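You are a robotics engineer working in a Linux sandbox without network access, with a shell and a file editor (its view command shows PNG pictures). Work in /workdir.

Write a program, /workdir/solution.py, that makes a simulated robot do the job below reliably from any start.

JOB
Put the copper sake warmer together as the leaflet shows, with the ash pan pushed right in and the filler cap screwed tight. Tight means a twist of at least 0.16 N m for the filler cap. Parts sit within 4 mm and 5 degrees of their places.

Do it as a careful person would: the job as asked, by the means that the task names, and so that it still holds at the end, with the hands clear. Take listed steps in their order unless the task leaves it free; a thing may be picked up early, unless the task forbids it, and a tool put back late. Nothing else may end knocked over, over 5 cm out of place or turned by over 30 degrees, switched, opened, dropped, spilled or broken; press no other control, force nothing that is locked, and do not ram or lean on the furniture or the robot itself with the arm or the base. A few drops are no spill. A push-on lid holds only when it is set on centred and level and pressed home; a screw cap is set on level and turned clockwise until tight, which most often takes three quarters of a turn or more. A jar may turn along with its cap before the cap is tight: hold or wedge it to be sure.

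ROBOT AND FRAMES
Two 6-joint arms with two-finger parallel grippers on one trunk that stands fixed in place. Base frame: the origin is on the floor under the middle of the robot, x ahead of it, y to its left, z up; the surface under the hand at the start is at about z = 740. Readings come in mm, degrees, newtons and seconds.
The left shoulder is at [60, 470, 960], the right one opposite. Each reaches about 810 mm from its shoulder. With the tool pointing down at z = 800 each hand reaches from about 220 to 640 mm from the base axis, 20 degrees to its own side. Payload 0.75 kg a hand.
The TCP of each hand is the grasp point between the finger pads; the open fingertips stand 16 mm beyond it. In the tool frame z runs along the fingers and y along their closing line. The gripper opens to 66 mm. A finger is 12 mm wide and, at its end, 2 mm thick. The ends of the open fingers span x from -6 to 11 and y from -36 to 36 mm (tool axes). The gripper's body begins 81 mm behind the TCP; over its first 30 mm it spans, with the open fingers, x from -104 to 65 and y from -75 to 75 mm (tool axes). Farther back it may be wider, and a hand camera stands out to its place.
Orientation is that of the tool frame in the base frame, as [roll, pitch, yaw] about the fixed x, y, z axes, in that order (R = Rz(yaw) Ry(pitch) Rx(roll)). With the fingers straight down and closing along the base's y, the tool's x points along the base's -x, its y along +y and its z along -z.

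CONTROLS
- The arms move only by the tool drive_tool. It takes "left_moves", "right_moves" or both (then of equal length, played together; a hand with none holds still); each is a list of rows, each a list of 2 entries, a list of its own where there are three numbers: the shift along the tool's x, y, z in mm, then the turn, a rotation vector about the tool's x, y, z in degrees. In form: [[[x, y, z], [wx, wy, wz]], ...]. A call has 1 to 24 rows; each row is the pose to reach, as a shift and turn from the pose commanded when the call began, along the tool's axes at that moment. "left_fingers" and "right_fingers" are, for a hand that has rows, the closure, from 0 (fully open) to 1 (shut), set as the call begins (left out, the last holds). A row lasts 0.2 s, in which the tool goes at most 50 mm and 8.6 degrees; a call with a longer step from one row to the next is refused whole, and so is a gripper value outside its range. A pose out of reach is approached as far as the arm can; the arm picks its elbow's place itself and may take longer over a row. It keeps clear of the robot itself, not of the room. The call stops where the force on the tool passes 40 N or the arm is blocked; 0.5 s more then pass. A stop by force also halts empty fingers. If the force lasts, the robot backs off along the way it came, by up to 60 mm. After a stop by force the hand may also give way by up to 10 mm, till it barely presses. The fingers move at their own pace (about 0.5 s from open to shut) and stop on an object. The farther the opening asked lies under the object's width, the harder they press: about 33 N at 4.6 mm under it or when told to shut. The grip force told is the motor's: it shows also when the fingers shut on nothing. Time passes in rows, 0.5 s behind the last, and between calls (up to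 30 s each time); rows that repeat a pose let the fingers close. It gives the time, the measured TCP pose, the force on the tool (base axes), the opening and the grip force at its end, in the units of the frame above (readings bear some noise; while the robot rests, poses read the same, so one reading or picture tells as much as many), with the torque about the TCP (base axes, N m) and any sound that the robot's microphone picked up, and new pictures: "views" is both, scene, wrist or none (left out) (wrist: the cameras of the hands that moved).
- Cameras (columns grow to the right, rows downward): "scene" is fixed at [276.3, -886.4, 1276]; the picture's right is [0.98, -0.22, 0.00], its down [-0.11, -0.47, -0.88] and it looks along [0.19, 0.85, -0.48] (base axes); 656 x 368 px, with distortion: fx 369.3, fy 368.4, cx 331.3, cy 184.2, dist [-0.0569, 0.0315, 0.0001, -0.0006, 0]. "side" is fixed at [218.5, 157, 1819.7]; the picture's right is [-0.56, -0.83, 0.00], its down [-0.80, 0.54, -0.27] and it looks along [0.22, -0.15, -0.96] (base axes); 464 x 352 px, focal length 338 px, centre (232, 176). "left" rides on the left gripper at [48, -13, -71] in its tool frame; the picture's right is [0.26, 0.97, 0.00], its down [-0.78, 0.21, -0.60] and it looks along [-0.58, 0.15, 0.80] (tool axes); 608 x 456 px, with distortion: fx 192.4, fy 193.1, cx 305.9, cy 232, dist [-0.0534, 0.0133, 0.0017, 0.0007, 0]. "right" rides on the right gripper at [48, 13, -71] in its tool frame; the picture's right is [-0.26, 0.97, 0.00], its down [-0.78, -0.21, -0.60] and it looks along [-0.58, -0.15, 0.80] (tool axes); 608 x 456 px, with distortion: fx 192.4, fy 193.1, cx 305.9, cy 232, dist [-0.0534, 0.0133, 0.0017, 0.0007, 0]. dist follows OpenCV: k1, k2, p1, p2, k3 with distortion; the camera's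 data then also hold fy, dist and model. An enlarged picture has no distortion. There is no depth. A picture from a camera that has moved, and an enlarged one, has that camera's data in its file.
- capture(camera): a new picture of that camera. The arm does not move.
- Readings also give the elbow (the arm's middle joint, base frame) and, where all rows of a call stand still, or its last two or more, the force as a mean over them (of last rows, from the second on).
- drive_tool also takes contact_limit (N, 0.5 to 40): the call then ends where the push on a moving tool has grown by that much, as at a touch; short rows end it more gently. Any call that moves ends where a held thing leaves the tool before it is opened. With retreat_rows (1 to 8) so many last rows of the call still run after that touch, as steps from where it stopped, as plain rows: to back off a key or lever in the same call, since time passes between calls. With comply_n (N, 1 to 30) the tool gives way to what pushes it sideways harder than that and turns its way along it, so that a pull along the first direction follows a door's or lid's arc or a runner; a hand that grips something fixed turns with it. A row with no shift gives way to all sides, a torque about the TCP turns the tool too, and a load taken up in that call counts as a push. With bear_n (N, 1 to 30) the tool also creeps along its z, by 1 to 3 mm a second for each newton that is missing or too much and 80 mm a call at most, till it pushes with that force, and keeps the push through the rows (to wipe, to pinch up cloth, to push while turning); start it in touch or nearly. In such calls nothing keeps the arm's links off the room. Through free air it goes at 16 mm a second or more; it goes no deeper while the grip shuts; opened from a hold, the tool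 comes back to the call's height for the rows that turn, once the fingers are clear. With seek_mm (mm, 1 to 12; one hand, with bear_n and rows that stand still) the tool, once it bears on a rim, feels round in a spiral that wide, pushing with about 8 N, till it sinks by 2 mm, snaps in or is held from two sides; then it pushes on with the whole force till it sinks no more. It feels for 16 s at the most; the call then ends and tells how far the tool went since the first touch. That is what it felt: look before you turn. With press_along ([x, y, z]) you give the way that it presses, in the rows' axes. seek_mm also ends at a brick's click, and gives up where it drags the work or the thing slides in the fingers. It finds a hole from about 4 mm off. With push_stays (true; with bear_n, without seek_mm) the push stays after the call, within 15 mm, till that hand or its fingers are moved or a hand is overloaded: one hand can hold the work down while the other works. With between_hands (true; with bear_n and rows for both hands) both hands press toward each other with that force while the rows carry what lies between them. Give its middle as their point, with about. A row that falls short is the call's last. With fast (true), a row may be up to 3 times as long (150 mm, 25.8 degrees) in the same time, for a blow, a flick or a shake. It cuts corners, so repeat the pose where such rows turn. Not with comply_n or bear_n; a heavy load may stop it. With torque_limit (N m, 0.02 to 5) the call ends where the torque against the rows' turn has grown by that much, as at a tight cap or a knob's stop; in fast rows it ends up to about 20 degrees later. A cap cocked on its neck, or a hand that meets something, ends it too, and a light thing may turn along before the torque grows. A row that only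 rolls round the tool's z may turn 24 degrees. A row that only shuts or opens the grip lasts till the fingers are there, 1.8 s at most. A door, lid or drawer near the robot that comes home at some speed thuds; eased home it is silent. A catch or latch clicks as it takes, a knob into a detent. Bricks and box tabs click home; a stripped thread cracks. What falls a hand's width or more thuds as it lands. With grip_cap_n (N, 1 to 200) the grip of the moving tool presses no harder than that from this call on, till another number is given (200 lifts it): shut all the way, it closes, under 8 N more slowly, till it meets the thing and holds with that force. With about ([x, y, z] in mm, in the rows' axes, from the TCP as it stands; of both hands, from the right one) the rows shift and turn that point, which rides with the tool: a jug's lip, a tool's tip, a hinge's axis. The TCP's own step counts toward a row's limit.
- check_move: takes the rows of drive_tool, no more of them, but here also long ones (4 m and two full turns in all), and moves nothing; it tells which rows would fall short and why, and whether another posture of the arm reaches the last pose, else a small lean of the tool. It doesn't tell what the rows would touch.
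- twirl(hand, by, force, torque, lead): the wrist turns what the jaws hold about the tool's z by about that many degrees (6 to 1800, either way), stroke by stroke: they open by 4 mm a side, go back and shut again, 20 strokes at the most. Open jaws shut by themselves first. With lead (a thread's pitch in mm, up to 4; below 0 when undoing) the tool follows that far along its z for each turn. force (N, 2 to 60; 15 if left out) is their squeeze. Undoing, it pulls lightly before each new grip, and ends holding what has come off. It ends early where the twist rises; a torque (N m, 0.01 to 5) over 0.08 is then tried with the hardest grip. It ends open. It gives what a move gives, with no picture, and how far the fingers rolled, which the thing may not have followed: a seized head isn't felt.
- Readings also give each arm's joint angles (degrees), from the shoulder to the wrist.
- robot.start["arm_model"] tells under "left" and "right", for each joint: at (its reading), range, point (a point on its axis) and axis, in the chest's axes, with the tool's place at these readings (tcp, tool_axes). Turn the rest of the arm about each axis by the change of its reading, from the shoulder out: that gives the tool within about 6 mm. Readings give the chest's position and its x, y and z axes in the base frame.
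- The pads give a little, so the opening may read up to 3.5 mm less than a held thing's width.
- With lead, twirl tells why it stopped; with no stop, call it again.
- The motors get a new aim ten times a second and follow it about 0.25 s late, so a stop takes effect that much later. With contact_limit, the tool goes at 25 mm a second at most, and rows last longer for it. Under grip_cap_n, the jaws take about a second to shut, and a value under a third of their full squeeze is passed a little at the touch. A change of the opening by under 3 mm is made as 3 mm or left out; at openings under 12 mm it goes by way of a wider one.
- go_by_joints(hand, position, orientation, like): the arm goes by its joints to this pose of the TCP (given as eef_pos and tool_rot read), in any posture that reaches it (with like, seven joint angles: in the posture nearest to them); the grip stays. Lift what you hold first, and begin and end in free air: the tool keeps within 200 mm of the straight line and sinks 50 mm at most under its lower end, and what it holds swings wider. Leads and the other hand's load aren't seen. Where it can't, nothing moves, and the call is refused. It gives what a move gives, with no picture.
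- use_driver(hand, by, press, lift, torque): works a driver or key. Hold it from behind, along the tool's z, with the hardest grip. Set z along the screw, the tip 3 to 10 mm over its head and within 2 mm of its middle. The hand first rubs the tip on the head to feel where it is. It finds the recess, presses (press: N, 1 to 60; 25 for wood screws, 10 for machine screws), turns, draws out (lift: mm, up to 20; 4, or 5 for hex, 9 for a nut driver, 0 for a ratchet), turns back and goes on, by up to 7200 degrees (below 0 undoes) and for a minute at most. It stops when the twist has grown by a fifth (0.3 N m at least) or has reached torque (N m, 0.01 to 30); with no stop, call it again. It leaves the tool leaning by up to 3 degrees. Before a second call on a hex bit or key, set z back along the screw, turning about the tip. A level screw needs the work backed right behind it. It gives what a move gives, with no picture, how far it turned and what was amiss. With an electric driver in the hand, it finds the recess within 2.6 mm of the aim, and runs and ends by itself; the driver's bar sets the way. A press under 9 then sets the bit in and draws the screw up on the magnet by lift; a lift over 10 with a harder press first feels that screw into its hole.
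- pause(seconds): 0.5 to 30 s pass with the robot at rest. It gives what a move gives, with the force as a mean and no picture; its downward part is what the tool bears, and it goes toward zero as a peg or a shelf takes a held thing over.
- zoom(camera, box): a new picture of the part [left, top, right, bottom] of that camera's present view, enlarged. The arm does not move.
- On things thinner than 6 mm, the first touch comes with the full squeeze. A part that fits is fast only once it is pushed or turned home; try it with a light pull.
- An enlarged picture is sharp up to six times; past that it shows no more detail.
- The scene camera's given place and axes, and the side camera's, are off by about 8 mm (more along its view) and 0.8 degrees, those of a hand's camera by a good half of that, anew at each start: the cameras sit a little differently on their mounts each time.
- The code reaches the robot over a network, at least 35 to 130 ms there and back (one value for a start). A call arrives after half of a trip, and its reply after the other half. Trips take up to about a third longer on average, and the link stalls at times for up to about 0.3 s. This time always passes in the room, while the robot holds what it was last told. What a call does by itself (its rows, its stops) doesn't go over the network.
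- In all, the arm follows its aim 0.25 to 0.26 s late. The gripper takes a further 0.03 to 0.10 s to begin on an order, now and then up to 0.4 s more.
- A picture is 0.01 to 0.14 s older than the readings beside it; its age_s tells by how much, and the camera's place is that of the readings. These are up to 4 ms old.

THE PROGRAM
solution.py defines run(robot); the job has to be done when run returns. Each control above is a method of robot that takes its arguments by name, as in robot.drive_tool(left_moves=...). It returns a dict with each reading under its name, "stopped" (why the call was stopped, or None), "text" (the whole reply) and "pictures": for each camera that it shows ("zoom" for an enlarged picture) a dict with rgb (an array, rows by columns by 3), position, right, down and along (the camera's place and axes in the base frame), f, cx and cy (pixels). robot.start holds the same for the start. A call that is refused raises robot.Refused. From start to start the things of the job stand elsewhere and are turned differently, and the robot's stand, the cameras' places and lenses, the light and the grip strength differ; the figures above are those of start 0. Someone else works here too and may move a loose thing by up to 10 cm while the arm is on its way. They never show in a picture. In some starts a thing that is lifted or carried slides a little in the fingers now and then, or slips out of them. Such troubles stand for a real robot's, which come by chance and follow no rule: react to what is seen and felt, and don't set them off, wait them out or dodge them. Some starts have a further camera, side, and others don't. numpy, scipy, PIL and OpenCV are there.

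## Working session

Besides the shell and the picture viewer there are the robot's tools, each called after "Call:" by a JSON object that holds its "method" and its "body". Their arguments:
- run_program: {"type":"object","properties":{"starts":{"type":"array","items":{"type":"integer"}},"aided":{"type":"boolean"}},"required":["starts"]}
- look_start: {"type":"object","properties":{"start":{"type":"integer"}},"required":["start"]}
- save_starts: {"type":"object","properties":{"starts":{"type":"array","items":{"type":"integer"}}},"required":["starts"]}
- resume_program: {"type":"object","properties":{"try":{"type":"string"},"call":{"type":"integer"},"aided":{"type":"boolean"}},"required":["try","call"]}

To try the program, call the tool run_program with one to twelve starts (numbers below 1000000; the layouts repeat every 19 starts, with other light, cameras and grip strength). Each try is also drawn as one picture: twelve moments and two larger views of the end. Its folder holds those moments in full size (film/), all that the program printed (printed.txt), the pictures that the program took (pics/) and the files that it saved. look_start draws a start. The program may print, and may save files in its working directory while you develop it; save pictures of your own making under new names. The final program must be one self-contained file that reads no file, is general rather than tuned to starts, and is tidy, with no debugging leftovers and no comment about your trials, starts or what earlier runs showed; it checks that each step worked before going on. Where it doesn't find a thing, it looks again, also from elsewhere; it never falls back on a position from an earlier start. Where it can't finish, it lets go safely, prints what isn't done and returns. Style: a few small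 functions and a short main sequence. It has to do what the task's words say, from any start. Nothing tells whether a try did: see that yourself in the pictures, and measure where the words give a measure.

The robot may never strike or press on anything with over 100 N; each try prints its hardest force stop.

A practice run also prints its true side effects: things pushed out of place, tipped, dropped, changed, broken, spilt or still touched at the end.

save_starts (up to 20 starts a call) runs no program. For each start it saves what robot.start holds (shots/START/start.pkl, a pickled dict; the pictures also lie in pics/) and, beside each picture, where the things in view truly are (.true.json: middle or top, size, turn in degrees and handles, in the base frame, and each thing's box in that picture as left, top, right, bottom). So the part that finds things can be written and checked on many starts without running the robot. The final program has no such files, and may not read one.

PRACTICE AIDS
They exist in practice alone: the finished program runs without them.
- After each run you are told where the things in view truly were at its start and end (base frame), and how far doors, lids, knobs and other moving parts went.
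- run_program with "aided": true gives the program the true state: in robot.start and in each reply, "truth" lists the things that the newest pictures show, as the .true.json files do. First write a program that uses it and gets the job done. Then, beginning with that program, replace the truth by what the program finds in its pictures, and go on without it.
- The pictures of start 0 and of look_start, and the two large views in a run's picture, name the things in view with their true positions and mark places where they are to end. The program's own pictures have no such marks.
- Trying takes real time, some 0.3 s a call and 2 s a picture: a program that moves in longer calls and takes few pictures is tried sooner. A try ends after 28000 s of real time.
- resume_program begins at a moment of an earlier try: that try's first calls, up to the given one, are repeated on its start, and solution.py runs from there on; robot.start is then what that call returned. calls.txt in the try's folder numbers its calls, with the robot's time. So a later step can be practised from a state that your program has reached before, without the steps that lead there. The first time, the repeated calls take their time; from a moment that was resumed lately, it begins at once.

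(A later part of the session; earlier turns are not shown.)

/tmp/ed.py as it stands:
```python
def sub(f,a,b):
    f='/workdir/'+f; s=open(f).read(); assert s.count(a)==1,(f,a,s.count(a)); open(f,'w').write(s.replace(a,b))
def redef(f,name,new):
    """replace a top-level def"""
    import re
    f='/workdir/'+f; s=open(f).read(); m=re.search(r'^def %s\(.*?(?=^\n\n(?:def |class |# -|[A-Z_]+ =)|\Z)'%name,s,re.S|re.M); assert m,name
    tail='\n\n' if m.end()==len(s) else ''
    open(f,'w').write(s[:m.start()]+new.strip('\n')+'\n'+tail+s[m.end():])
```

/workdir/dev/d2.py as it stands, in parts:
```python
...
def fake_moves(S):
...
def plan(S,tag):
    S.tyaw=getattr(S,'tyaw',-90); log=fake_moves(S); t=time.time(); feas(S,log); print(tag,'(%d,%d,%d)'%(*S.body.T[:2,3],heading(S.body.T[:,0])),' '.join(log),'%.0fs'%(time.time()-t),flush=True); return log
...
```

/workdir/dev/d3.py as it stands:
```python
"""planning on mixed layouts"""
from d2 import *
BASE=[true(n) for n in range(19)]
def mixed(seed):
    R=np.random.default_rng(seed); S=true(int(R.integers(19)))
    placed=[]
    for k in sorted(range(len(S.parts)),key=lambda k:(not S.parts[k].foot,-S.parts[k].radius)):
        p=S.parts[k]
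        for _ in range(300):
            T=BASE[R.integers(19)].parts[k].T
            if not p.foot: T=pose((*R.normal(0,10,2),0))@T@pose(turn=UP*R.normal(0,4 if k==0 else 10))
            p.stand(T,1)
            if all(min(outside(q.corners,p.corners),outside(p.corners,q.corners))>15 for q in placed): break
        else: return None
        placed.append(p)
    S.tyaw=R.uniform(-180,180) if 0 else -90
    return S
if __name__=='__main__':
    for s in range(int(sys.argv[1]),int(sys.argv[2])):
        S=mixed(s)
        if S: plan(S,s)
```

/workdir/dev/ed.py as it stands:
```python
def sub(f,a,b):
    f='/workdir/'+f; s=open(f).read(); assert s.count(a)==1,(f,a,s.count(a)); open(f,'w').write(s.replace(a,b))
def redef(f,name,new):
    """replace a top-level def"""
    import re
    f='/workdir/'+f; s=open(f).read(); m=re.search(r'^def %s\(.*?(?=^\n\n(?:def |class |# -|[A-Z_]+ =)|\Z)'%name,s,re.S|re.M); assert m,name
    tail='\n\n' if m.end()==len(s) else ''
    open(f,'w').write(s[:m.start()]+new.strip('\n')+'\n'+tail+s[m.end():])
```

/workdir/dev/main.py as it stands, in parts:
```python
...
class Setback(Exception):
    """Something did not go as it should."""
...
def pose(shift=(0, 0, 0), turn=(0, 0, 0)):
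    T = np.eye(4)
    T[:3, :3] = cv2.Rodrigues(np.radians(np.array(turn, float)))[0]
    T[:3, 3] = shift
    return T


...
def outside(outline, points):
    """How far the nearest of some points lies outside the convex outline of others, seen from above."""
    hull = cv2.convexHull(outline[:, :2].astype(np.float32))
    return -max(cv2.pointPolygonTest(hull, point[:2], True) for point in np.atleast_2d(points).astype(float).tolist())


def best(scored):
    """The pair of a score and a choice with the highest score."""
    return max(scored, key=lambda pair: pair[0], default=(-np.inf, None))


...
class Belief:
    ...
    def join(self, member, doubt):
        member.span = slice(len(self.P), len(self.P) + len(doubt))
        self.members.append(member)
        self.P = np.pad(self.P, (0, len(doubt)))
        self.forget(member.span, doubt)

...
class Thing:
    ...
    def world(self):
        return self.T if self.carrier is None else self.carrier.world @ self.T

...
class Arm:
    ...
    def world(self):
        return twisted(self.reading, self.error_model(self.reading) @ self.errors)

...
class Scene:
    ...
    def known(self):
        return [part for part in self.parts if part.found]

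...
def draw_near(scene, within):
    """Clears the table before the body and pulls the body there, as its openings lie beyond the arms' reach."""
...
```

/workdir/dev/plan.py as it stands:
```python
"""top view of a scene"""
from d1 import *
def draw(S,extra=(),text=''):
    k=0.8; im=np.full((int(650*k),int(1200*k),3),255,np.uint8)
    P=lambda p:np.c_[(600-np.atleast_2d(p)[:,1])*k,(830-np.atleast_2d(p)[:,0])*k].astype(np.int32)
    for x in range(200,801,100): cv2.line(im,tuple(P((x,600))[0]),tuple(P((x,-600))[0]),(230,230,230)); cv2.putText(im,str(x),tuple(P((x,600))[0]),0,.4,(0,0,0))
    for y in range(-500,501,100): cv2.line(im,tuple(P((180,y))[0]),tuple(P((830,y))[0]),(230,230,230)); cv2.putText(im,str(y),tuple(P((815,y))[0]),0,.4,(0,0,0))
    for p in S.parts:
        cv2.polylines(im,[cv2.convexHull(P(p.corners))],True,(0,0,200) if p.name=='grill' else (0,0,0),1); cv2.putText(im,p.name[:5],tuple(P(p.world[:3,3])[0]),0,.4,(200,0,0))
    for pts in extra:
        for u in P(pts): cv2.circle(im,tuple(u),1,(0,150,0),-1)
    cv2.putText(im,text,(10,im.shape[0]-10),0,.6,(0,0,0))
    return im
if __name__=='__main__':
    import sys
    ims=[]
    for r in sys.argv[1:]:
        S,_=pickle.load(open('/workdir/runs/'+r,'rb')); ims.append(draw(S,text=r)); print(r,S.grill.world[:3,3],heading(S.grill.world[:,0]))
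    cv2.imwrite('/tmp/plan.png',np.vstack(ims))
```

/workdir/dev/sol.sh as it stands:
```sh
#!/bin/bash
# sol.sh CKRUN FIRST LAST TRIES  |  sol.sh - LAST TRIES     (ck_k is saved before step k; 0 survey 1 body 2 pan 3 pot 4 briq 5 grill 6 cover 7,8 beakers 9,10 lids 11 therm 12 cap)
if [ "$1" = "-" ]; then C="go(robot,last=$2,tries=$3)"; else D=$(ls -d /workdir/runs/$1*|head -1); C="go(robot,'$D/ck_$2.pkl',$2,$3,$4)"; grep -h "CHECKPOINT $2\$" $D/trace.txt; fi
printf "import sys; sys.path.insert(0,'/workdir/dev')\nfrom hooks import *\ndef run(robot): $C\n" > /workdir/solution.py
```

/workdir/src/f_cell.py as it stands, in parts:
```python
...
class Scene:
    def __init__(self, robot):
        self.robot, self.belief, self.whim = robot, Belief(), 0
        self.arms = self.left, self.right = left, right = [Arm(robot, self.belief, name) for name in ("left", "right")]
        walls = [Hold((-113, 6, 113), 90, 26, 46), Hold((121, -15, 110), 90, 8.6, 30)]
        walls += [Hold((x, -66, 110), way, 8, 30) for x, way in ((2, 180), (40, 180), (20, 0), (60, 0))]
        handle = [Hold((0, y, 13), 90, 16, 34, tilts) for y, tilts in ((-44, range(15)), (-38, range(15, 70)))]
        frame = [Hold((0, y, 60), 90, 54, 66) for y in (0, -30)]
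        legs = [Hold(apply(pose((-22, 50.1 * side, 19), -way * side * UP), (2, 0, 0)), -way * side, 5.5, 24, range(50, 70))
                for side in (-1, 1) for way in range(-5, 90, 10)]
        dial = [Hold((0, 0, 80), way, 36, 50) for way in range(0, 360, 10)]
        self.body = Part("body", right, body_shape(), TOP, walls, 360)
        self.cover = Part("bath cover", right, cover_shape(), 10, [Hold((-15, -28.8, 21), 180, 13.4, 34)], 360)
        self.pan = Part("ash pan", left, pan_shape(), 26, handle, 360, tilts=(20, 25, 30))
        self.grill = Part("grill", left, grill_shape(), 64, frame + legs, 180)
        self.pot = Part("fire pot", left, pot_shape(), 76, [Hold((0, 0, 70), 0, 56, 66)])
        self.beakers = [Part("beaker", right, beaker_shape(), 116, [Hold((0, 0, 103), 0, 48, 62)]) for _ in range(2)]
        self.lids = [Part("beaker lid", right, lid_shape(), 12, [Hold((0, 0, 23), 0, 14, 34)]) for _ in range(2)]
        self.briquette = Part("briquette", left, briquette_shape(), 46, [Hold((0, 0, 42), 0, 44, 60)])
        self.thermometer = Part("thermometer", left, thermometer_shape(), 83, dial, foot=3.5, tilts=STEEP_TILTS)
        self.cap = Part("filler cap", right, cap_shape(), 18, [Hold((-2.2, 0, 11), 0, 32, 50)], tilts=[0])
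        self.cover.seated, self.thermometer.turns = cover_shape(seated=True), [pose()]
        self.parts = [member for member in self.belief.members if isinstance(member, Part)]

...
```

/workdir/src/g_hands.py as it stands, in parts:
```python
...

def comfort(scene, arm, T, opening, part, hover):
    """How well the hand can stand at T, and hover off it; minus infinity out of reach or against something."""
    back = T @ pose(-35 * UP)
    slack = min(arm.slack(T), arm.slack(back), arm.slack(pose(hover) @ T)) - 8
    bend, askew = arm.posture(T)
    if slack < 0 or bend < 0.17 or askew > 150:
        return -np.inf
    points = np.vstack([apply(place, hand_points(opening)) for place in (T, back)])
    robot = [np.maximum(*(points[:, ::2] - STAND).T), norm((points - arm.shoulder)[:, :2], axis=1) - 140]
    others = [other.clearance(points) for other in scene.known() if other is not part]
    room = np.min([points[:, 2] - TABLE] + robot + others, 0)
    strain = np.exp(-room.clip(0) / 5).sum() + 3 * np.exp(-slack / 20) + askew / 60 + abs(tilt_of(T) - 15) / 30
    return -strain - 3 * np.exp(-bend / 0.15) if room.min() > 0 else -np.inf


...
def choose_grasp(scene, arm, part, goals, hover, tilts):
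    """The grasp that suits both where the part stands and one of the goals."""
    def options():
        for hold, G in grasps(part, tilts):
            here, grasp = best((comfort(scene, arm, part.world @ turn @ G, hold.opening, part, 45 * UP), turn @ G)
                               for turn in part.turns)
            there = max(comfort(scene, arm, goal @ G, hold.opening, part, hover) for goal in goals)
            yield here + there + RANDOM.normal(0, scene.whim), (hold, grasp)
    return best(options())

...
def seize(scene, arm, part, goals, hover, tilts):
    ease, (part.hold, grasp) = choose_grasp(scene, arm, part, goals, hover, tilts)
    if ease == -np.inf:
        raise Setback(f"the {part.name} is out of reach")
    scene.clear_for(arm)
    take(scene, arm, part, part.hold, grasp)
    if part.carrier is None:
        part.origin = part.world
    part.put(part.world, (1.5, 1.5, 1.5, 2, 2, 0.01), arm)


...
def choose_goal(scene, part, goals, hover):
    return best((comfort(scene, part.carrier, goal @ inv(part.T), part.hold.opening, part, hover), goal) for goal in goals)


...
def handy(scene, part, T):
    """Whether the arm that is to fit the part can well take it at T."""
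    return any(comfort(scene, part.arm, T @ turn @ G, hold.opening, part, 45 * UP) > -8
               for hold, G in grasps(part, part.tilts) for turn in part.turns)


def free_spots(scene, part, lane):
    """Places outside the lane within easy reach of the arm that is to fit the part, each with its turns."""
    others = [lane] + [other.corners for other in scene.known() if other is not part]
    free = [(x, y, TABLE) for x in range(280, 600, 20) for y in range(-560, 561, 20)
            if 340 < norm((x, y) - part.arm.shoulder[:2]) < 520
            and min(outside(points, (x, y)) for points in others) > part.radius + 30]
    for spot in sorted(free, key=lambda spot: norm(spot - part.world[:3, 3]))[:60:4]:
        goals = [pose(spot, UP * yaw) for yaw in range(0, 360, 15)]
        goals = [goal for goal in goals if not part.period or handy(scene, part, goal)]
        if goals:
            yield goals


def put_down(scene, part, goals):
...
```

```bash
cd /workdir/dev && wc -l /tmp/d3.txt; grep NONE /tmp/d3.txt | cut -c1-60; cat > _e.py <<'EOF'
from ed import *
sub('src/g_hands.py','''def comfort(scene, arm, T, opening, part, hover):
    """How well the hand can stand at T, and hover off it; minus infinity out of reach or against something."""
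    back = T @ pose(-35 * UP)
    slack = min(arm.slack(T), arm.slack(back), arm.slack(pose(hover) @ T)) - 8''','''def comfort(scene, arm, T, opening, part, hover, leeway=0):
    """How well the hand can stand at T, and hover off it; minus infinity out of reach or against something."""
    back = T @ pose(-35 * UP)
    slack = min(arm.slack(T), arm.slack(back), arm.slack(pose(hover) @ T)) - 8 + leeway''')
sub('src/g_hands.py','''robot + others, 0)''','''robot + others, 0) + leeway''')
sub('src/g_hands.py','''    return best((comfort(scene, part.carrier, goal @ inv(part.T), part.hold.opening, part, hover), goal) for goal in goals)''','''    """The goal that suits the grasp as it has turned out."""
    return best((comfort(scene, part.carrier, goal @ inv(part.T), part.hold.opening, part, hover, 5), goal)
                for goal in goals)''')
redef('src/g_hands.py','free_spots','''
def free_spots(scene, part, lane):
    """Places outside the lane within easy reach of the arm that is to fit the part, each with its turns."""
    others = [lane] + [other.corners for other in scene.known() if other is not part]
    free = [(x, y, TABLE) for x in range(280, 600, 20) for y in range(-560, 561, 20)
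            if 340 < norm((x, y) - part.arm.shoulder[:2]) < 520 and outside(lane, (x, y)) > 80
            and min(outside(points, (x, y)) for points in others) > part.radius + 30]
    for spot in sorted(free, key=lambda spot: norm(spot - part.world[:3, 3]))[:60:4]:
        goals = [pose(spot, UP * yaw) for yaw in range(0, 360, 15)]
        goals = [goal for goal in goals if handy(scene, part, goal if part.period else goals[0])]
        if goals:
            yield goals
''')
EOF
python3 _e.py; cat > /tmp/c3.py <<'EOF'
import sys; sys.path.insert(0,'/workdir/dev')
from d3 import *
from plan import draw
ims=[]
for s in map(int,sys.argv[1:]):
    S=mixed(s); ims.append(draw(S,text=str(s))); log=fake_moves(S); M.draw_near(S,12); ims.append(draw(S,text=' '.join(log)))
cv2.imwrite('/tmp/plan.png',np.vstack(ims))
EOF
python3 /tmp/c3.py 14
```

```text
80 /tmp/d3.txt
14 (465,11,-106) las5(6) rbe10(2) rbe15(1) rfi15(7) R3 as:10
29 (462,3,-114) las5(6) lgr15(2) rbe10(2) rbe15(1) rfi15(7) 
```

View /tmp/plan.png

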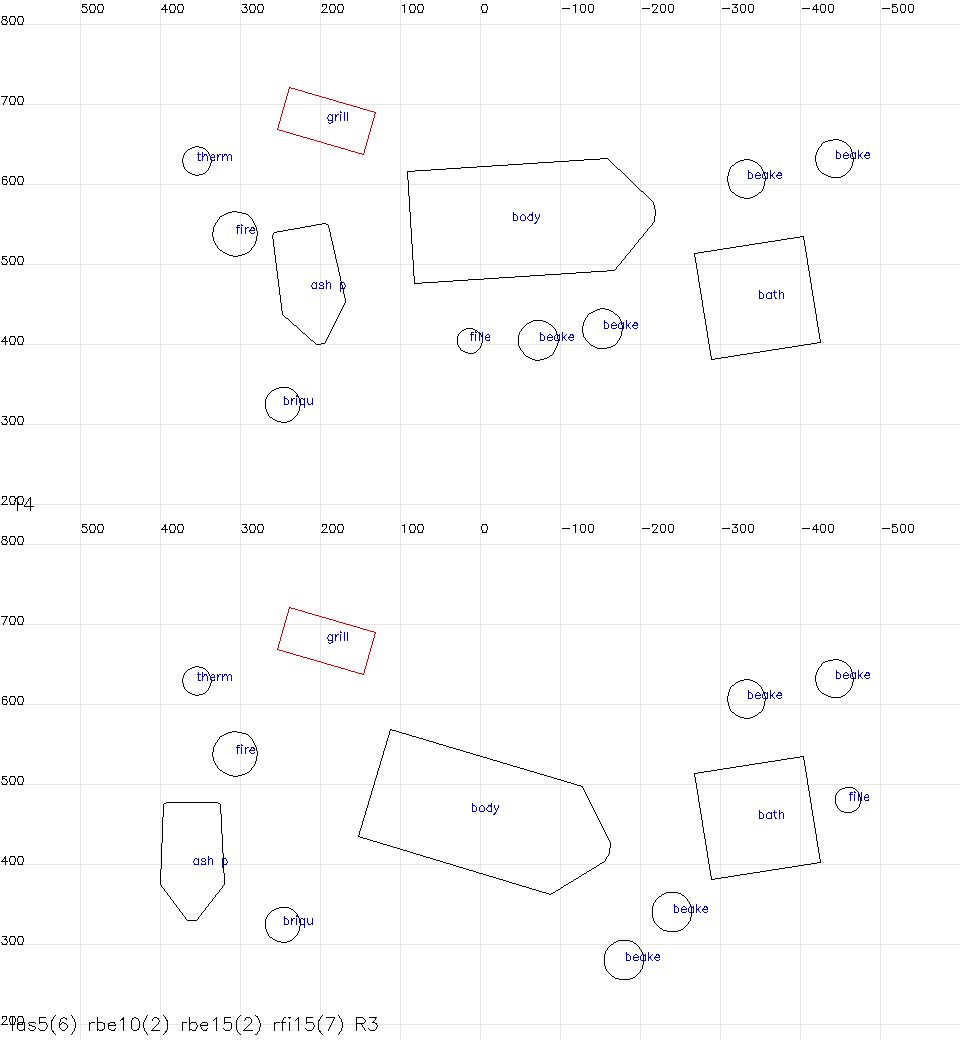

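```bash
cd /workdir/dev && cat > _e.py <<'EOF'
from ed import *
sub('src/f_cell.py','50.1 * side, 19)','50.1 * side, 17)')
sub('src/f_cell.py','range(50, 70))','range(45, 70))')
sub('src/f_cell.py','frame + legs, 180)','frame + legs, 180, tilts=range(0, 45, 5))')
EOF
python3 _e.py; (python3 d3.py 14 15; python3 d3.py 29 30; python3 d2.py 0 1 2 3 4 5 6 7 8 ) > /tmp/d2a.txt & python3 d2.py 9 10 11 12 13 14 15 16 17 18 > /tmp/d2b.txt; wait; cat /tmp/d2a.txt /tmp/d2b.txt | sed 's/\/t/\//g'
```

```text
14 (465,11,-106) las5(6) rbe10(2) rbe15(2) rfi15(7) lgr45(9) R3 as:10/25 fi:4/15 br:3/15 gr:2/15 ba:4/15 be:4/30 be:2/20 be:5/25 be:2/15 th:7/35 fi:5/0 20s
29 (462,3,-114) las5(6) lgr15(2) rbe5(2) rbe15(1) rfi15(7) R3 as:10/25 fi:5/20 br:4/15 gr:1/15 ba:4/15 be:4/30 be:1/15 be:4/25 be:2/15 th:7/30 fi:6/0 18s
0 (464,11,-107) las5(6) lgr15(3) rbe5(2) rbe15(1) rfi25(9) R3 as:10/25 fi:4/20 br:3/15 gr:1/15 ba:4/15 be:4/30 be:2/20 be:5/25 be:2/15 th:7/35 fi:6/0 18s
1 (473,25,-119) las5(6) rbe15(1) rfi15(8) R1 as:10/25 fi:4/20 br:3/15 gr:7/35 ba:4/15 be:4/30 be:2/20 be:5/30 be:2/15 th:6/25 fi:6/0 10s
2 (465,5,-109) las5(6) rbe5(2) rbe10(1) lbr15(1) rfi15(6) lgr45(8) R3 as:10/25 fi:5/20 br:3/20 gr:2/15 ba:5/15 be:4/30 be:2/20 be:5/25 be:2/15 th:7/35 fi:5/0 23s
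3 (470,24,-104) las0(6) rbe15(3) rbe15(1) rfi25(9) lgr45(9) L0 R1 rba10(2) L0 as:11/25 fi:4/15 br:3/15 gr:2/15 ba:4/15 be:4/35 be:2/25 be:5/30 be:2/15 th:8/30 fi:5/0 25s
4 (477,17,-119) las5(6) rbe10(1) rfi10(6) lgr50(8) R3 as:9/25 fi:5/20 br:4/20 gr:2/15 ba:5/15 be:4/30 be:2/20 be:5/30 be:2/15 th:6/30 fi:5/0 17s
5 (467,16,-115) las5(6) rbe15(0) rbe10(2) rbe15(1) rfi20(8) R1 as:9/25 fi:4/20 br:3/20 gr:5/20 ba:4/15 be:4/30 be:2/20 be:5/25 be:2/15 th:7/30 fi:5/0 16s
6 (475,29,-110) las5(6) rbe10(1) lbr10(1) rfi15(6) R3 as:9/25 fi:4/20 br:3/15 gr:5/35 ba:5/20 be:5/35 be:2/20 be:5/30 be:3/15 th:6/30 fi:5/0 14s
7 (468,7,-120) las0(6) rbe10(2) rbe15(1) rfi30(10) R1 lgr45(8) L0 as:10/25 fi:5/20 br:4/20 gr:2/15 ba:4/15 be:4/30 be:1/15 be:5/25 be:2/15 th:6/30 fi:5/0 23s
8 (453,7,-117) las15(5) lgr40(8) rfi5(7) R2 as:8/20 fi:5/20 br:3/15 gr:2/15 ba:4/15 be:3/25 be:1/15 be:3/20 be:2/15 th:6/30 fi:6/0 15s
9 (475,32,-108) las5(6) rbe5(2) rbe15(1) rfi25(9) R3 as:9/25 fi:4/15 br:3/15 ASIDE lgr45(9) gr:2/15 ba:5/20 be:6/35 be:2/25 be:5/30 be:2/15 th:7/30 fi:5/0 17s
10 (467,25,-106) rba15(3) las5(6) rbe20(3) rbe15(1) rfi25(9) L5 rba15(1) L0 as:9/25 fi:4/15 br:3/15 gr:4/15 ba:3/15 be:6/40 be:2/20 be:5/30 be:2/15 th:7/30 fi:5/0 18s
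11 (462,3,-114) las5(6) rbe10(1) rbe15(1) rfi15(6) R3 as:10/20 fi:4/20 br:4/20 ASIDE lgr45(7) gr:2/15 ba:4/15 be:4/30 be:1/15 be:4/20 be:2/15 th:7/30 fi:5/0 63s
12 (481,22,-119) las5(6) rbe10(2) rfi15(6) lgr45(8) R1 as:10/25 fi:5/20 br:4/20 gr:2/15 ba:5/20 be:4/35 be:2/20 be:5/30 be:2/15 th:6/30 fi:5/0 18s
13 (459,27,-104) las5(6) rbe10(2) rbe15(1) rfi30(10) L5 as:10/25 fi:4/15 br:3/15 ASIDE lgr45(8) gr:1/15 ba:4/15 be:4/30 be:3/35 be:5/30 be:2/15 th:7/30 fi:5/0 20s
14 (475,28,-111) las5(6) rbe5(2) rbe15(2) rfi15(7) R3 as:10/25 fi:4/20 br:3/15 gr:8/40 ba:5/20 be:5/30 be:3/30 be:5/30 be:2/15 th:6/30 fi:5/0 13s
15 (465,26,-115) las5(6) rbe15(1) rfi5(7) lgr45(9) R3 as:10/25 fi:4/20 br:3/15 gr:2/15 ba:5/15 be:5/40 be:2/20 be:5/30 be:2/15 th:6/25 fi:6/0 17s
16 (471,2,-116) las5(6) rbe10(1) rbe5(2) rfi15(6) lgr50(10) R1 as:10/25 fi:5/20 br:3/20 gr:2/15 ba:4/15 be:4/30 be:2/25 be:4/20 be:3/10 th:7/30 fi:5/0 20s
17 (475,28,-111) las5(6) rbe5(2) rbe10(1) rfi15(7) lgr45(8) R3 as:10/25 fi:4/20 br:3/15 gr:1/15 ba:5/15 be:5/35 be:2/20 be:5/30 be:3/15 th:6/30 fi:5/0 17s
18 (474,33,-107) las5(6) rbe15(1) rbe10(1) rfi15(6) R3 as:10/25 fi:4/15 br:4/20 gr:8/35 ba:5/20 be:5/35 be:2/25 be:5/30 be:3/15 th:7/30 fi:5/0 8s
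```

```bash
cd /workdir/dev && cat > _e.py <<'EOF'
from ed import *
sub('src/g_hands.py','''            there = max(comfort(scene, arm, goal @ G, hold.opening, part, hover) for goal in goals)
            yield here + there + RANDOM.normal(0, scene.whim), (hold, grasp)
    return best(options())''','''            if here > -np.inf:
                there = max(comfort(scene, arm, goal @ G, hold.opening, part, hover) for goal in goals)
                yield here + there + RANDOM.normal(0, scene.whim), (hold, grasp)
    return best(options())''')
sub('src/g_hands.py','''    ease, (part.hold, grasp) = choose_grasp(scene, arm, part, goals, hover, tilts)
    if ease == -np.inf:
        raise Setback(f"the {part.name} is out of reach")
''','''    ease, choice = choose_grasp(scene, arm, part, goals, hover, tilts)
    if ease == -np.inf:
        raise Setback(f"the {part.name} is out of reach")
    part.hold, grasp = choice
''')
EOF
python3 _e.py; python3 d2.py 11; cd ..; dev/sol.sh - 99 5
```

```text
11 (462,3,-114) las5(6) rbe10(1) rbe15(1) rfi15(6) R3 as:10/t20 fi:4/t20 br:4/t20 ASIDE lgr45(7) gr:2/t15 ba:4/t15 be:4/t30 be:1/t15 be:4/t20 be:2/t15 th:7/t30 fi:5/t0 12s
```

Call:
{"method": "run_program", "body": {"starts": [27,28,29,30,31,32,33,34,37,38]}}

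```text
start 27: the program ran to its end; ended at 444 s after 231 calls; force stops 0; side effects: kd grill on the floor; picture: runs/051_start27/film.png
truly, at the start (base frame, mm): copper warmer body middle [648.0, -162.0, 809.0], turned -102.0 degrees; ash pan middle [421.0, 63.0, 755.0], turned -102.0 degrees; iron fire pot middle [523.0, 179.0, 778.0], turned -110.0 degrees; charcoal briquette middle [438.0, 230.0, 763.0], turned -87.0 degrees; snack grill middle [613.0, 108.0, 772.0], turned 4.0 degrees; bath cover middle [474.0, -460.0, 757.0], turned -97.0 degrees; tin beaker middle [645.0, -374.0, 798.0], turned -118.0 degrees; beaker lid middle [393.0, -246.0, 754.0], turned -125.0 degrees; tin beaker middle [603.0, -513.0, 798.0], turned -99.0 degrees; beaker lid middle [480.0, -321.0, 754.0], turned -70.0 degrees; sake thermometer middle [629.0, 254.0, 786.0], turned -90.0 degrees; filler cap middle [431.0, -85.0, 749.0], turned -53.0 degrees
truly, at the end (base frame, mm): copper warmer body middle [648.0, -162.0, 809.0], turned -102.0 degrees; ash pan middle [530.0, 339.0, 755.0], turned -105.0 degrees; iron fire pot middle [523.0, 179.0, 778.0], turned -110.0 degrees; charcoal briquette middle [438.0, 230.0, 763.0], turned -87.0 degrees; snack grill middle [872.0, 194.0, 27.0], turned -132.0 degrees; bath cover middle [474.0, -460.0, 757.0], turned -97.0 degrees; tin beaker middle [645.0, -374.0, 798.0], turned -118.0 degrees; beaker lid middle [393.0, -246.0, 754.0], turned -125.0 degrees; tin beaker middle [603.0, -513.0, 798.0], turned -99.0 degrees; beaker lid middle [480.0, -321.0, 754.0], turned -70.0 degrees; sake thermometer middle [629.0, 254.0, 786.0], turned -90.0 degrees; filler cap middle [431.0, -85.0, 749.0], turned -53.0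 degrees
#73 the grill is not where it was
#115 the grill is not to be found
#154 the grill is not to be found
#192 the grill is not to be found
GAVE UP the body #230 the grill is not to be found

start 28: the program ran to its end; ended at 925 s after 618 calls; force stops 0; side effects: none; picture: runs/051_start28/film.png
truly, at the start (base frame, mm): copper warmer body middle [570.0, -40.0, 809.0], turned -89.0 degrees; ash pan middle [446.0, 184.0, 755.0], turned -87.0 degrees; iron fire pot middle [544.0, 289.0, 778.0], turned -88.0 degrees; charcoal briquette middle [418.0, 310.0, 763.0], turned -64.0 degrees; snack grill middle [643.0, 192.0, 772.0], turned -3.0 degrees; bath cover middle [504.0, -390.0, 757.0], turned -94.0 degrees; tin beaker middle [630.0, -258.0, 798.0], turned -92.0 degrees; beaker lid middle [368.0, -43.0, 754.0], turned -89.0 degrees; tin beaker middle [643.0, -327.0, 798.0], turned -97.0 degrees; beaker lid middle [453.0, -188.0, 754.0], turned -101.0 degrees; sake thermometer middle [629.0, 354.0, 786.0], turned -90.0 degrees; filler cap middle [421.0, 61.0, 749.0], turned -90.0 degrees
truly, at the end (base frame, mm): copper warmer body middle [471.0, -6.0, 809.0], turned -114.0 degrees; ash pan middle [470.0, 103.0, 768.0], turned -113.0 degrees; iron fire pot middle [512.0, 85.0, 844.0], turned -112.0 degrees; charcoal briquette middle [513.0, 84.0, 875.0], turned -73.0 degrees; snack grill middle [512.0, 85.0, 882.0], turned -114.0 degrees; bath cover middle [462.0, -29.0, 876.0], turned -114.0 degrees; tin beaker middle [497.0, -7.0, 842.0], turned -24.0 degrees; beaker lid middle [470.0, -68.0, 907.0], turned -143.0 degrees; tin beaker middle [470.0, -69.0, 842.0], turned -51.0 degrees; beaker lid middle [498.0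, -7.0, 907.0], turned -123.0 degrees; sake thermometer middle [414.0, -48.0, 841.0], turned -115.0 degrees; filler cap middle [417.0, -132.0, 876.0], turned -118.0 degrees

start 29: the program ran to its end; ended at 1052 s after 714 calls; force stops 0; side effects: none; picture: runs/051_start29/film.png
truly, at the start (base frame, mm): copper warmer body middle [629.0, 63.0, 809.0], turned -77.0 degrees; ash pan middle [405.0, 217.0, 755.0], turned -55.0 degrees; iron fire pot middle [557.0, 391.0, 778.0], turned -78.0 degrees; charcoal briquette middle [378.0, 388.0, 763.0], turned -108.0 degrees; snack grill middle [638.0, 354.0, 772.0], turned 3.0 degrees; bath cover middle [417.0, -273.0, 757.0], turned -62.0 degrees; tin beaker middle [684.0, -155.0, 798.0], turned -124.0 degrees; beaker lid middle [347.0, 82.0, 754.0], turned -78.0 degrees; tin beaker middle [560.0, -307.0, 798.0], turned -102.0 degrees; beaker lid middle [462.0, -102.0, 754.0], turned -59.0 degrees; sake thermometer middle [629.0, 454.0, 786.0], turned -90.0 degrees; filler cap middle [483.0, 21.0, 749.0], turned -91.0 degrees
truly, at the end (base frame, mm): copper warmer body middle [471.0, -29.0, 809.0], turned -111.0 degrees; ash pan middle [464.0, 80.0, 769.0], turned -110.0 degrees; iron fire pot middle [505.0, 65.0, 844.0], turned -112.0 degrees; charcoal briquette middle [505.0, 64.0, 875.0], turned -128.0 degrees; snack grill middle [507.0, 64.0, 882.0], turned 70.0 degrees; bath cover middle [463.0, -51.0, 876.0], turned -111.0 degrees; tin beaker middle [473.0, -90.0, 842.0], turned -115.0 degrees; beaker lid middle [473.0, -91.0, 907.0], turned -97.0 degrees; tin beaker middle [496.0, -29.0, 842.0], turned -77.0 degrees; beaker lid middle [496.0, -29.0, 907.0], turned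 -110.0 degrees; sake thermometer middle [416.0, -72.0, 841.0], turned -113.0 degrees; filler cap middle [423.0, -157.0, 876.0], turned -32.0 degrees
#57 the ash pan is not where it was

start 30: the program ran to its end; ended at 1067 s after 720 calls; force stops 0; side effects: none; picture: runs/051_start30/film.png
truly, at the start (base frame, mm): copper warmer body middle [604.0, -88.0, 809.0], turned -88.0 degrees; ash pan middle [407.0, 101.0, 755.0], turned -57.0 degrees; iron fire pot middle [557.0, 296.0, 778.0], turned -68.0 degrees; charcoal briquette middle [540.0, 177.0, 763.0], turned -58.0 degrees; snack grill middle [706.0, 211.0, 772.0], turned -25.0 degrees; bath cover middle [426.0, -351.0, 757.0], turned -87.0 degrees; tin beaker middle [658.0, -325.0, 798.0], turned -108.0 degrees; beaker lid middle [388.0, -132.0, 754.0], turned -101.0 degrees; tin beaker middle [622.0, -432.0, 798.0], turned -54.0 degrees; beaker lid middle [475.0, -140.0, 754.0], turned -66.0 degrees; sake thermometer middle [629.0, 354.0, 786.0], turned -90.0 degrees; filler cap middle [404.0, -35.0, 749.0], turned -118.0 degrees
truly, at the end (base frame, mm): copper warmer body middle [461.0, -8.0, 809.0], turned -116.0 degrees; ash pan middle [464.0, 101.0, 768.0], turned -116.0 degrees; iron fire pot middle [506.0, 81.0, 844.0], turned -93.0 degrees; charcoal briquette middle [506.0, 81.0, 875.0], turned -8.0 degrees; snack grill middle [506.0, 82.0, 882.0], turned -116.0 degrees; bath cover middle [451.0, -30.0, 876.0], turned -116.0 degrees; tin beaker middle [459.0, -69.0, 842.0], turned -75.0 degrees; beaker lid middle [458.0, -70.0, 907.0], turned -93.0 degrees; tin beaker middle [486.0, -10.0, 842.0], turned 0.0 degrees; beaker lid middle [486.0, -10.0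, 907.0], turned -108.0 degrees; sake thermometer middle [403.0, -46.0, 841.0], turned -117.0 degrees; filler cap middle [401.0, -132.0, 876.0], turned -111.0 degrees
#42 the ash pan is not where it was

start 31: the program ran to its end; ended at 909 s after 609 calls; force stops 0; side effects: none; picture: runs/051_start31/film.png
truly, at the start (base frame, mm): copper warmer body middle [572.0, -37.0, 809.0], turned -85.0 degrees; ash pan middle [476.0, 184.0, 755.0], turned -97.0 degrees; iron fire pot middle [516.0, 319.0, 778.0], turned -81.0 degrees; charcoal briquette middle [347.0, 242.0, 763.0], turned -99.0 degrees; snack grill middle [729.0, 125.0, 772.0], turned 2.0 degrees; bath cover middle [449.0, -355.0, 757.0], turned -94.0 degrees; tin beaker middle [646.0, -295.0, 798.0], turned -91.0 degrees; beaker lid middle [412.0, -146.0, 754.0], turned -85.0 degrees; tin beaker middle [627.0, -449.0, 798.0], turned -109.0 degrees; beaker lid middle [373.0, -225.0, 754.0], turned -97.0 degrees; sake thermometer middle [629.0, 354.0, 786.0], turned -90.0 degrees; filler cap middle [394.0, -66.0, 749.0], turned -84.0 degrees
truly, at the end (base frame, mm): copper warmer body middle [456.0, 3.0, 809.0], turned -120.0 degrees; ash pan middle [467.0, 112.0, 769.0], turned -120.0 degrees; iron fire pot middle [505.0, 90.0, 844.0], turned -111.0 degrees; charcoal briquette middle [506.0, 89.0, 875.0], turned -98.0 degrees; snack grill middle [506.0, 90.0, 882.0], turned -120.0 degrees; bath cover middle [443.0, -18.0, 876.0], turned -120.0 degrees; tin beaker middle [446.0, -59.0, 842.0], turned -59.0 degrees; beaker lid middle [479.0, -1.0, 907.0], turned -146.0 degrees; tin beaker middle [480.0, -1.0, 842.0], turned -62.0 degrees; beaker lid middle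 [446.0, -59.0, 907.0], turned -82.0 degrees; sake thermometer middle [394.0, -31.0, 841.0], turned -121.0 degrees; filler cap middle [388.0, -116.0, 876.0], turned -78.0 degrees

start 32: the program ran to its end; ended at 1177 s after 859 calls; force stops 3, the hardest at 41 N; side effects: none; picture: runs/051_start32/film.png
truly, at the start (base frame, mm): copper warmer body middle [600.0, 62.0, 809.0], turned -99.0 degrees; ash pan middle [407.0, 211.0, 755.0], turned -106.0 degrees; iron fire pot middle [551.0, 380.0, 778.0], turned -80.0 degrees; charcoal briquette middle [458.0, 393.0, 763.0], turned -109.0 degrees; snack grill middle [671.0, 320.0, 772.0], turned 5.0 degrees; bath cover middle [391.0, -273.0, 757.0], turned -107.0 degrees; tin beaker middle [529.0, -249.0, 798.0], turned -103.0 degrees; beaker lid middle [371.0, 26.0, 754.0], turned -91.0 degrees; tin beaker middle [675.0, -197.0, 798.0], turned -88.0 degrees; beaker lid middle [372.0, -61.0, 754.0], turned -97.0 degrees; sake thermometer middle [629.0, 454.0, 786.0], turned -90.0 degrees; filler cap middle [429.0, 102.0, 749.0], turned -89.0 degrees
truly, at the end (base frame, mm): copper warmer body middle [443.0, -30.0, 809.0], turned -106.0 degrees; ash pan middle [427.0, 78.0, 768.0], turned -106.0 degrees; iron fire pot middle [471.0, 67.0, 844.0], turned -118.0 degrees; charcoal briquette middle [471.0, 68.0, 875.0], turned -146.0 degrees; snack grill middle [470.0, 66.0, 882.0], turned 74.0 degrees; bath cover middle [406.0, -252.0, 757.0], turned -102.0 degrees; tin beaker middle [529.0, -249.0, 798.0], turned -103.0 degrees; beaker lid middle [519.0, -336.0, 754.0], turned -136.0 degrees; tin beaker middle [675.0, -197.0, 798.0], turned -88.0 degrees; beaker lid middle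 [276.0, -160.0, 754.0], turned -82.0 degrees; sake thermometer middle [629.0, 454.0, 786.0], turned -90.0 degrees; filler cap middle [397.0, -395.0, 749.0], turned -59.0 degrees
#489 the right arm does not get through
#540 the right arm does not get through
#593 the right arm does not get through
#628 the right arm does not get through
GAVE UP the bath cover #842 the bath cover does not go in
#847 the right arm does not get through

start 33: the program ran to its end; ended at 874 s after 601 calls; force stops 0; side effects: none; picture: runs/051_start33/film.png
truly, at the start (base frame, mm): copper warmer body middle [628.0, -79.0, 809.0], turned -77.0 degrees; ash pan middle [478.0, 185.0, 755.0], turned -71.0 degrees; iron fire pot middle [554.0, 314.0, 778.0], turned -72.0 degrees; charcoal briquette middle [326.0, 233.0, 763.0], turned -59.0 degrees; snack grill middle [689.0, 204.0, 772.0], turned 18.0 degrees; bath cover middle [424.0, -345.0, 757.0], turned -89.0 degrees; tin beaker middle [554.0, -303.0, 798.0], turned -82.0 degrees; beaker lid middle [377.0, -32.0, 754.0], turned -75.0 degrees; tin beaker middle [699.0, -417.0, 798.0], turned -123.0 degrees; beaker lid middle [397.0, -131.0, 754.0], turned -68.0 degrees; sake thermometer middle [629.0, 354.0, 786.0], turned -90.0 degrees; filler cap middle [450.0, -5.0, 749.0], turned -107.0 degrees
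truly, at the end (base frame, mm): copper warmer body middle [461.0, -19.0, 809.0], turned -121.0 degrees; ash pan middle [473.0, 89.0, 768.0], turned -121.0 degrees; iron fire pot middle [511.0, 66.0, 844.0], turned -102.0 degrees; charcoal briquette middle [511.0, 65.0, 875.0], turned -60.0 degrees; snack grill middle [512.0, 66.0, 882.0], turned 60.0 degrees; bath cover middle [448.0, -40.0, 876.0], turned -121.0 degrees; tin beaker middle [486.0, -24.0, 842.0], turned -53.0 degrees; beaker lid middle [486.0, -24.0, 907.0], turned -150.0 degrees; tin beaker middle [453.0, -81.0, 842.0], turned -79.0 degrees; beaker lid middle [452.0, -81.0, 907.0], turned -76.0 degrees; sake thermometer middle [398.0, -53.0, 841.0], turned -122.0 degrees; filler cap middle [391.0, -138.0, 876.0], turned -77.0 degrees
#470 the beaker lid is not where it was

start 34: the program ran to its end; ended at 854 s after 608 calls; force stops 0; side effects: none; picture: runs/051_start34/film.png
truly, at the start (base frame, mm): copper warmer body middle [580.0, -50.0, 809.0], turned -97.0 degrees; ash pan middle [397.0, 162.0, 755.0], turned -85.0 degrees; iron fire pot middle [545.0, 327.0, 778.0], turned -95.0 degrees; charcoal briquette middle [397.0, 256.0, 763.0], turned -96.0 degrees; snack grill middle [684.0, 188.0, 772.0], turned 5.0 degrees; bath cover middle [470.0, -400.0, 757.0], turned -52.0 degrees; tin beaker middle [716.0, -278.0, 798.0], turned -123.0 degrees; beaker lid middle [405.0, -149.0, 754.0], turned -116.0 degrees; tin beaker middle [647.0, -396.0, 798.0], turned -113.0 degrees; beaker lid middle [481.0, -255.0, 754.0], turned -78.0 degrees; sake thermometer middle [629.0, 354.0, 786.0], turned -90.0 degrees; filler cap middle [400.0, -59.0, 749.0], turned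 -88.0 degrees
truly, at the end (base frame, mm): copper warmer body middle [464.0, -13.0, 809.0], turned -122.0 degrees; ash pan middle [479.0, 95.0, 768.0], turned -122.0 degrees; iron fire pot middle [517.0, 72.0, 844.0], turned -126.0 degrees; charcoal briquette middle [516.0, 73.0, 875.0], turned -98.0 degrees; snack grill middle [518.0, 71.0, 882.0], turned -122.0 degrees; bath cover middle [451.0, -33.0, 876.0], turned -122.0 degrees; tin beaker middle [454.0, -73.0, 842.0], turned -92.0 degrees; beaker lid middle [454.0, -73.0, 907.0], turned -119.0 degrees; tin beaker middle [488.0, -17.0, 842.0], turned -70.0 degrees; beaker lid middle [488.0, -17.0, 907.0], turned -65.0 degrees; sake thermometer middle [402.0, -44.0, 841.0], turned -123.0 degrees; filler cap middle [392.0, -130.0, 876.0], turned -105.0 degrees

start 37: the program ran to its end; ended at 993 s after 665 calls; force stops 0; side effects: none; picture: runs/051_start37/film.png
truly, at the start (base frame, mm): copper warmer body middle [592.0, -54.0, 809.0], turned -82.0 degrees; ash pan middle [387.0, 102.0, 755.0], turned -96.0 degrees; iron fire pot middle [516.0, 305.0, 778.0], turned -101.0 degrees; charcoal briquette middle [543.0, 194.0, 763.0], turned -109.0 degrees; snack grill middle [653.0, 243.0, 772.0], turned 4.0 degrees; bath cover middle [491.0, -398.0, 757.0], turned -91.0 degrees; tin beaker middle [635.0, -288.0, 798.0], turned -121.0 degrees; beaker lid middle [401.0, -77.0, 754.0], turned -60.0 degrees; tin beaker middle [632.0, -374.0, 798.0], turned -61.0 degrees; beaker lid middle [339.0, -176.0, 754.0], turned -83.0 degrees; sake thermometer middle [629.0, 354.0, 786.0], turned -90.0 degrees; filler cap middle [413.0, 11.0, 749.0], turned -105.0 degrees
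truly, at the end (base frame, mm): copper warmer body middle [468.0, -10.0, 809.0], turned -119.0 degrees; ash pan middle [476.0, 99.0, 768.0], turned -118.0 degrees; iron fire pot middle [516.0, 77.0, 844.0], turned -130.0 degrees; charcoal briquette middle [517.0, 76.0, 875.0], turned -79.0 degrees; snack grill middle [515.0, 78.0, 882.0], turned 61.0 degrees; bath cover middle [456.0, -31.0, 876.0], turned -118.0 degrees; tin beaker middle [461.0, -71.0, 842.0], turned -89.0 degrees; beaker lid middle [494.0, -12.0, 907.0], turned -119.0 degrees; tin beaker middle [493.0, -12.0, 842.0], turned -29.0 degrees; beaker lid middle [462.0, -71.0, 907.0], turned -82.0 degrees; sake thermometer middle [407.0, -46.0, 841.0], turned -120.0 degrees; filler cap middle [402.0, -130.0, 876.0], turned -111.0 degrees
#170 the body is not where it was

start 38: the program ran to its end; ended at 940 s after 626 calls; force stops 0; side effects: none; picture: runs/051_start38/film.png
truly, at the start (base frame, mm): copper warmer body middle [568.0, -74.0, 809.0], turned -84.0 degrees; ash pan middle [412.0, 155.0, 755.0], turned -95.0 degrees; iron fire pot middle [546.0, 289.0, 778.0], turned -104.0 degrees; charcoal briquette middle [412.0, 253.0, 763.0], turned -69.0 degrees; snack grill middle [594.0, 175.0, 772.0], turned 5.0 degrees; bath cover middle [380.0, -369.0, 757.0], turned -106.0 degrees; tin beaker middle [607.0, -323.0, 798.0], turned -64.0 degrees; beaker lid middle [387.0, -62.0, 754.0], turned -103.0 degrees; tin beaker middle [611.0, -430.0, 798.0], turned -95.0 degrees; beaker lid middle [411.0, -153.0, 754.0], turned -59.0 degrees; sake thermometer middle [629.0, 354.0, 786.0], turned -90.0 degrees; filler cap middle [433.0, 33.0, 749.0], turned -89.0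 degrees
truly, at the end (base frame, mm): copper warmer body middle [458.0, -29.0, 809.0], turned -115.0 degrees; ash pan middle [460.0, 79.0, 768.0], turned -115.0 degrees; iron fire pot middle [499.0, 62.0, 844.0], turned -129.0 degrees; charcoal briquette middle [500.0, 60.0, 875.0], turned -79.0 degrees; snack grill middle [501.0, 61.0, 882.0], turned 65.0 degrees; bath cover middle [449.0, -51.0, 876.0], turned -115.0 degrees; tin beaker middle [484.0, -30.0, 842.0], turned -26.0 degrees; beaker lid middle [484.0, -30.0, 907.0], turned -115.0 degrees; tin beaker middle [457.0, -92.0, 842.0], turned -46.0 degrees; beaker lid middle [457.0, -91.0, 907.0], turned -69.0 degrees; sake thermometer middle [400.0, -69.0, 841.0], turned -117.0 degrees; filler cap middle [401.0, -154.0, 876.0], turned -59.0 degrees
#79 the beaker lid is not where it was
#141 the filler cap is not where it was
```

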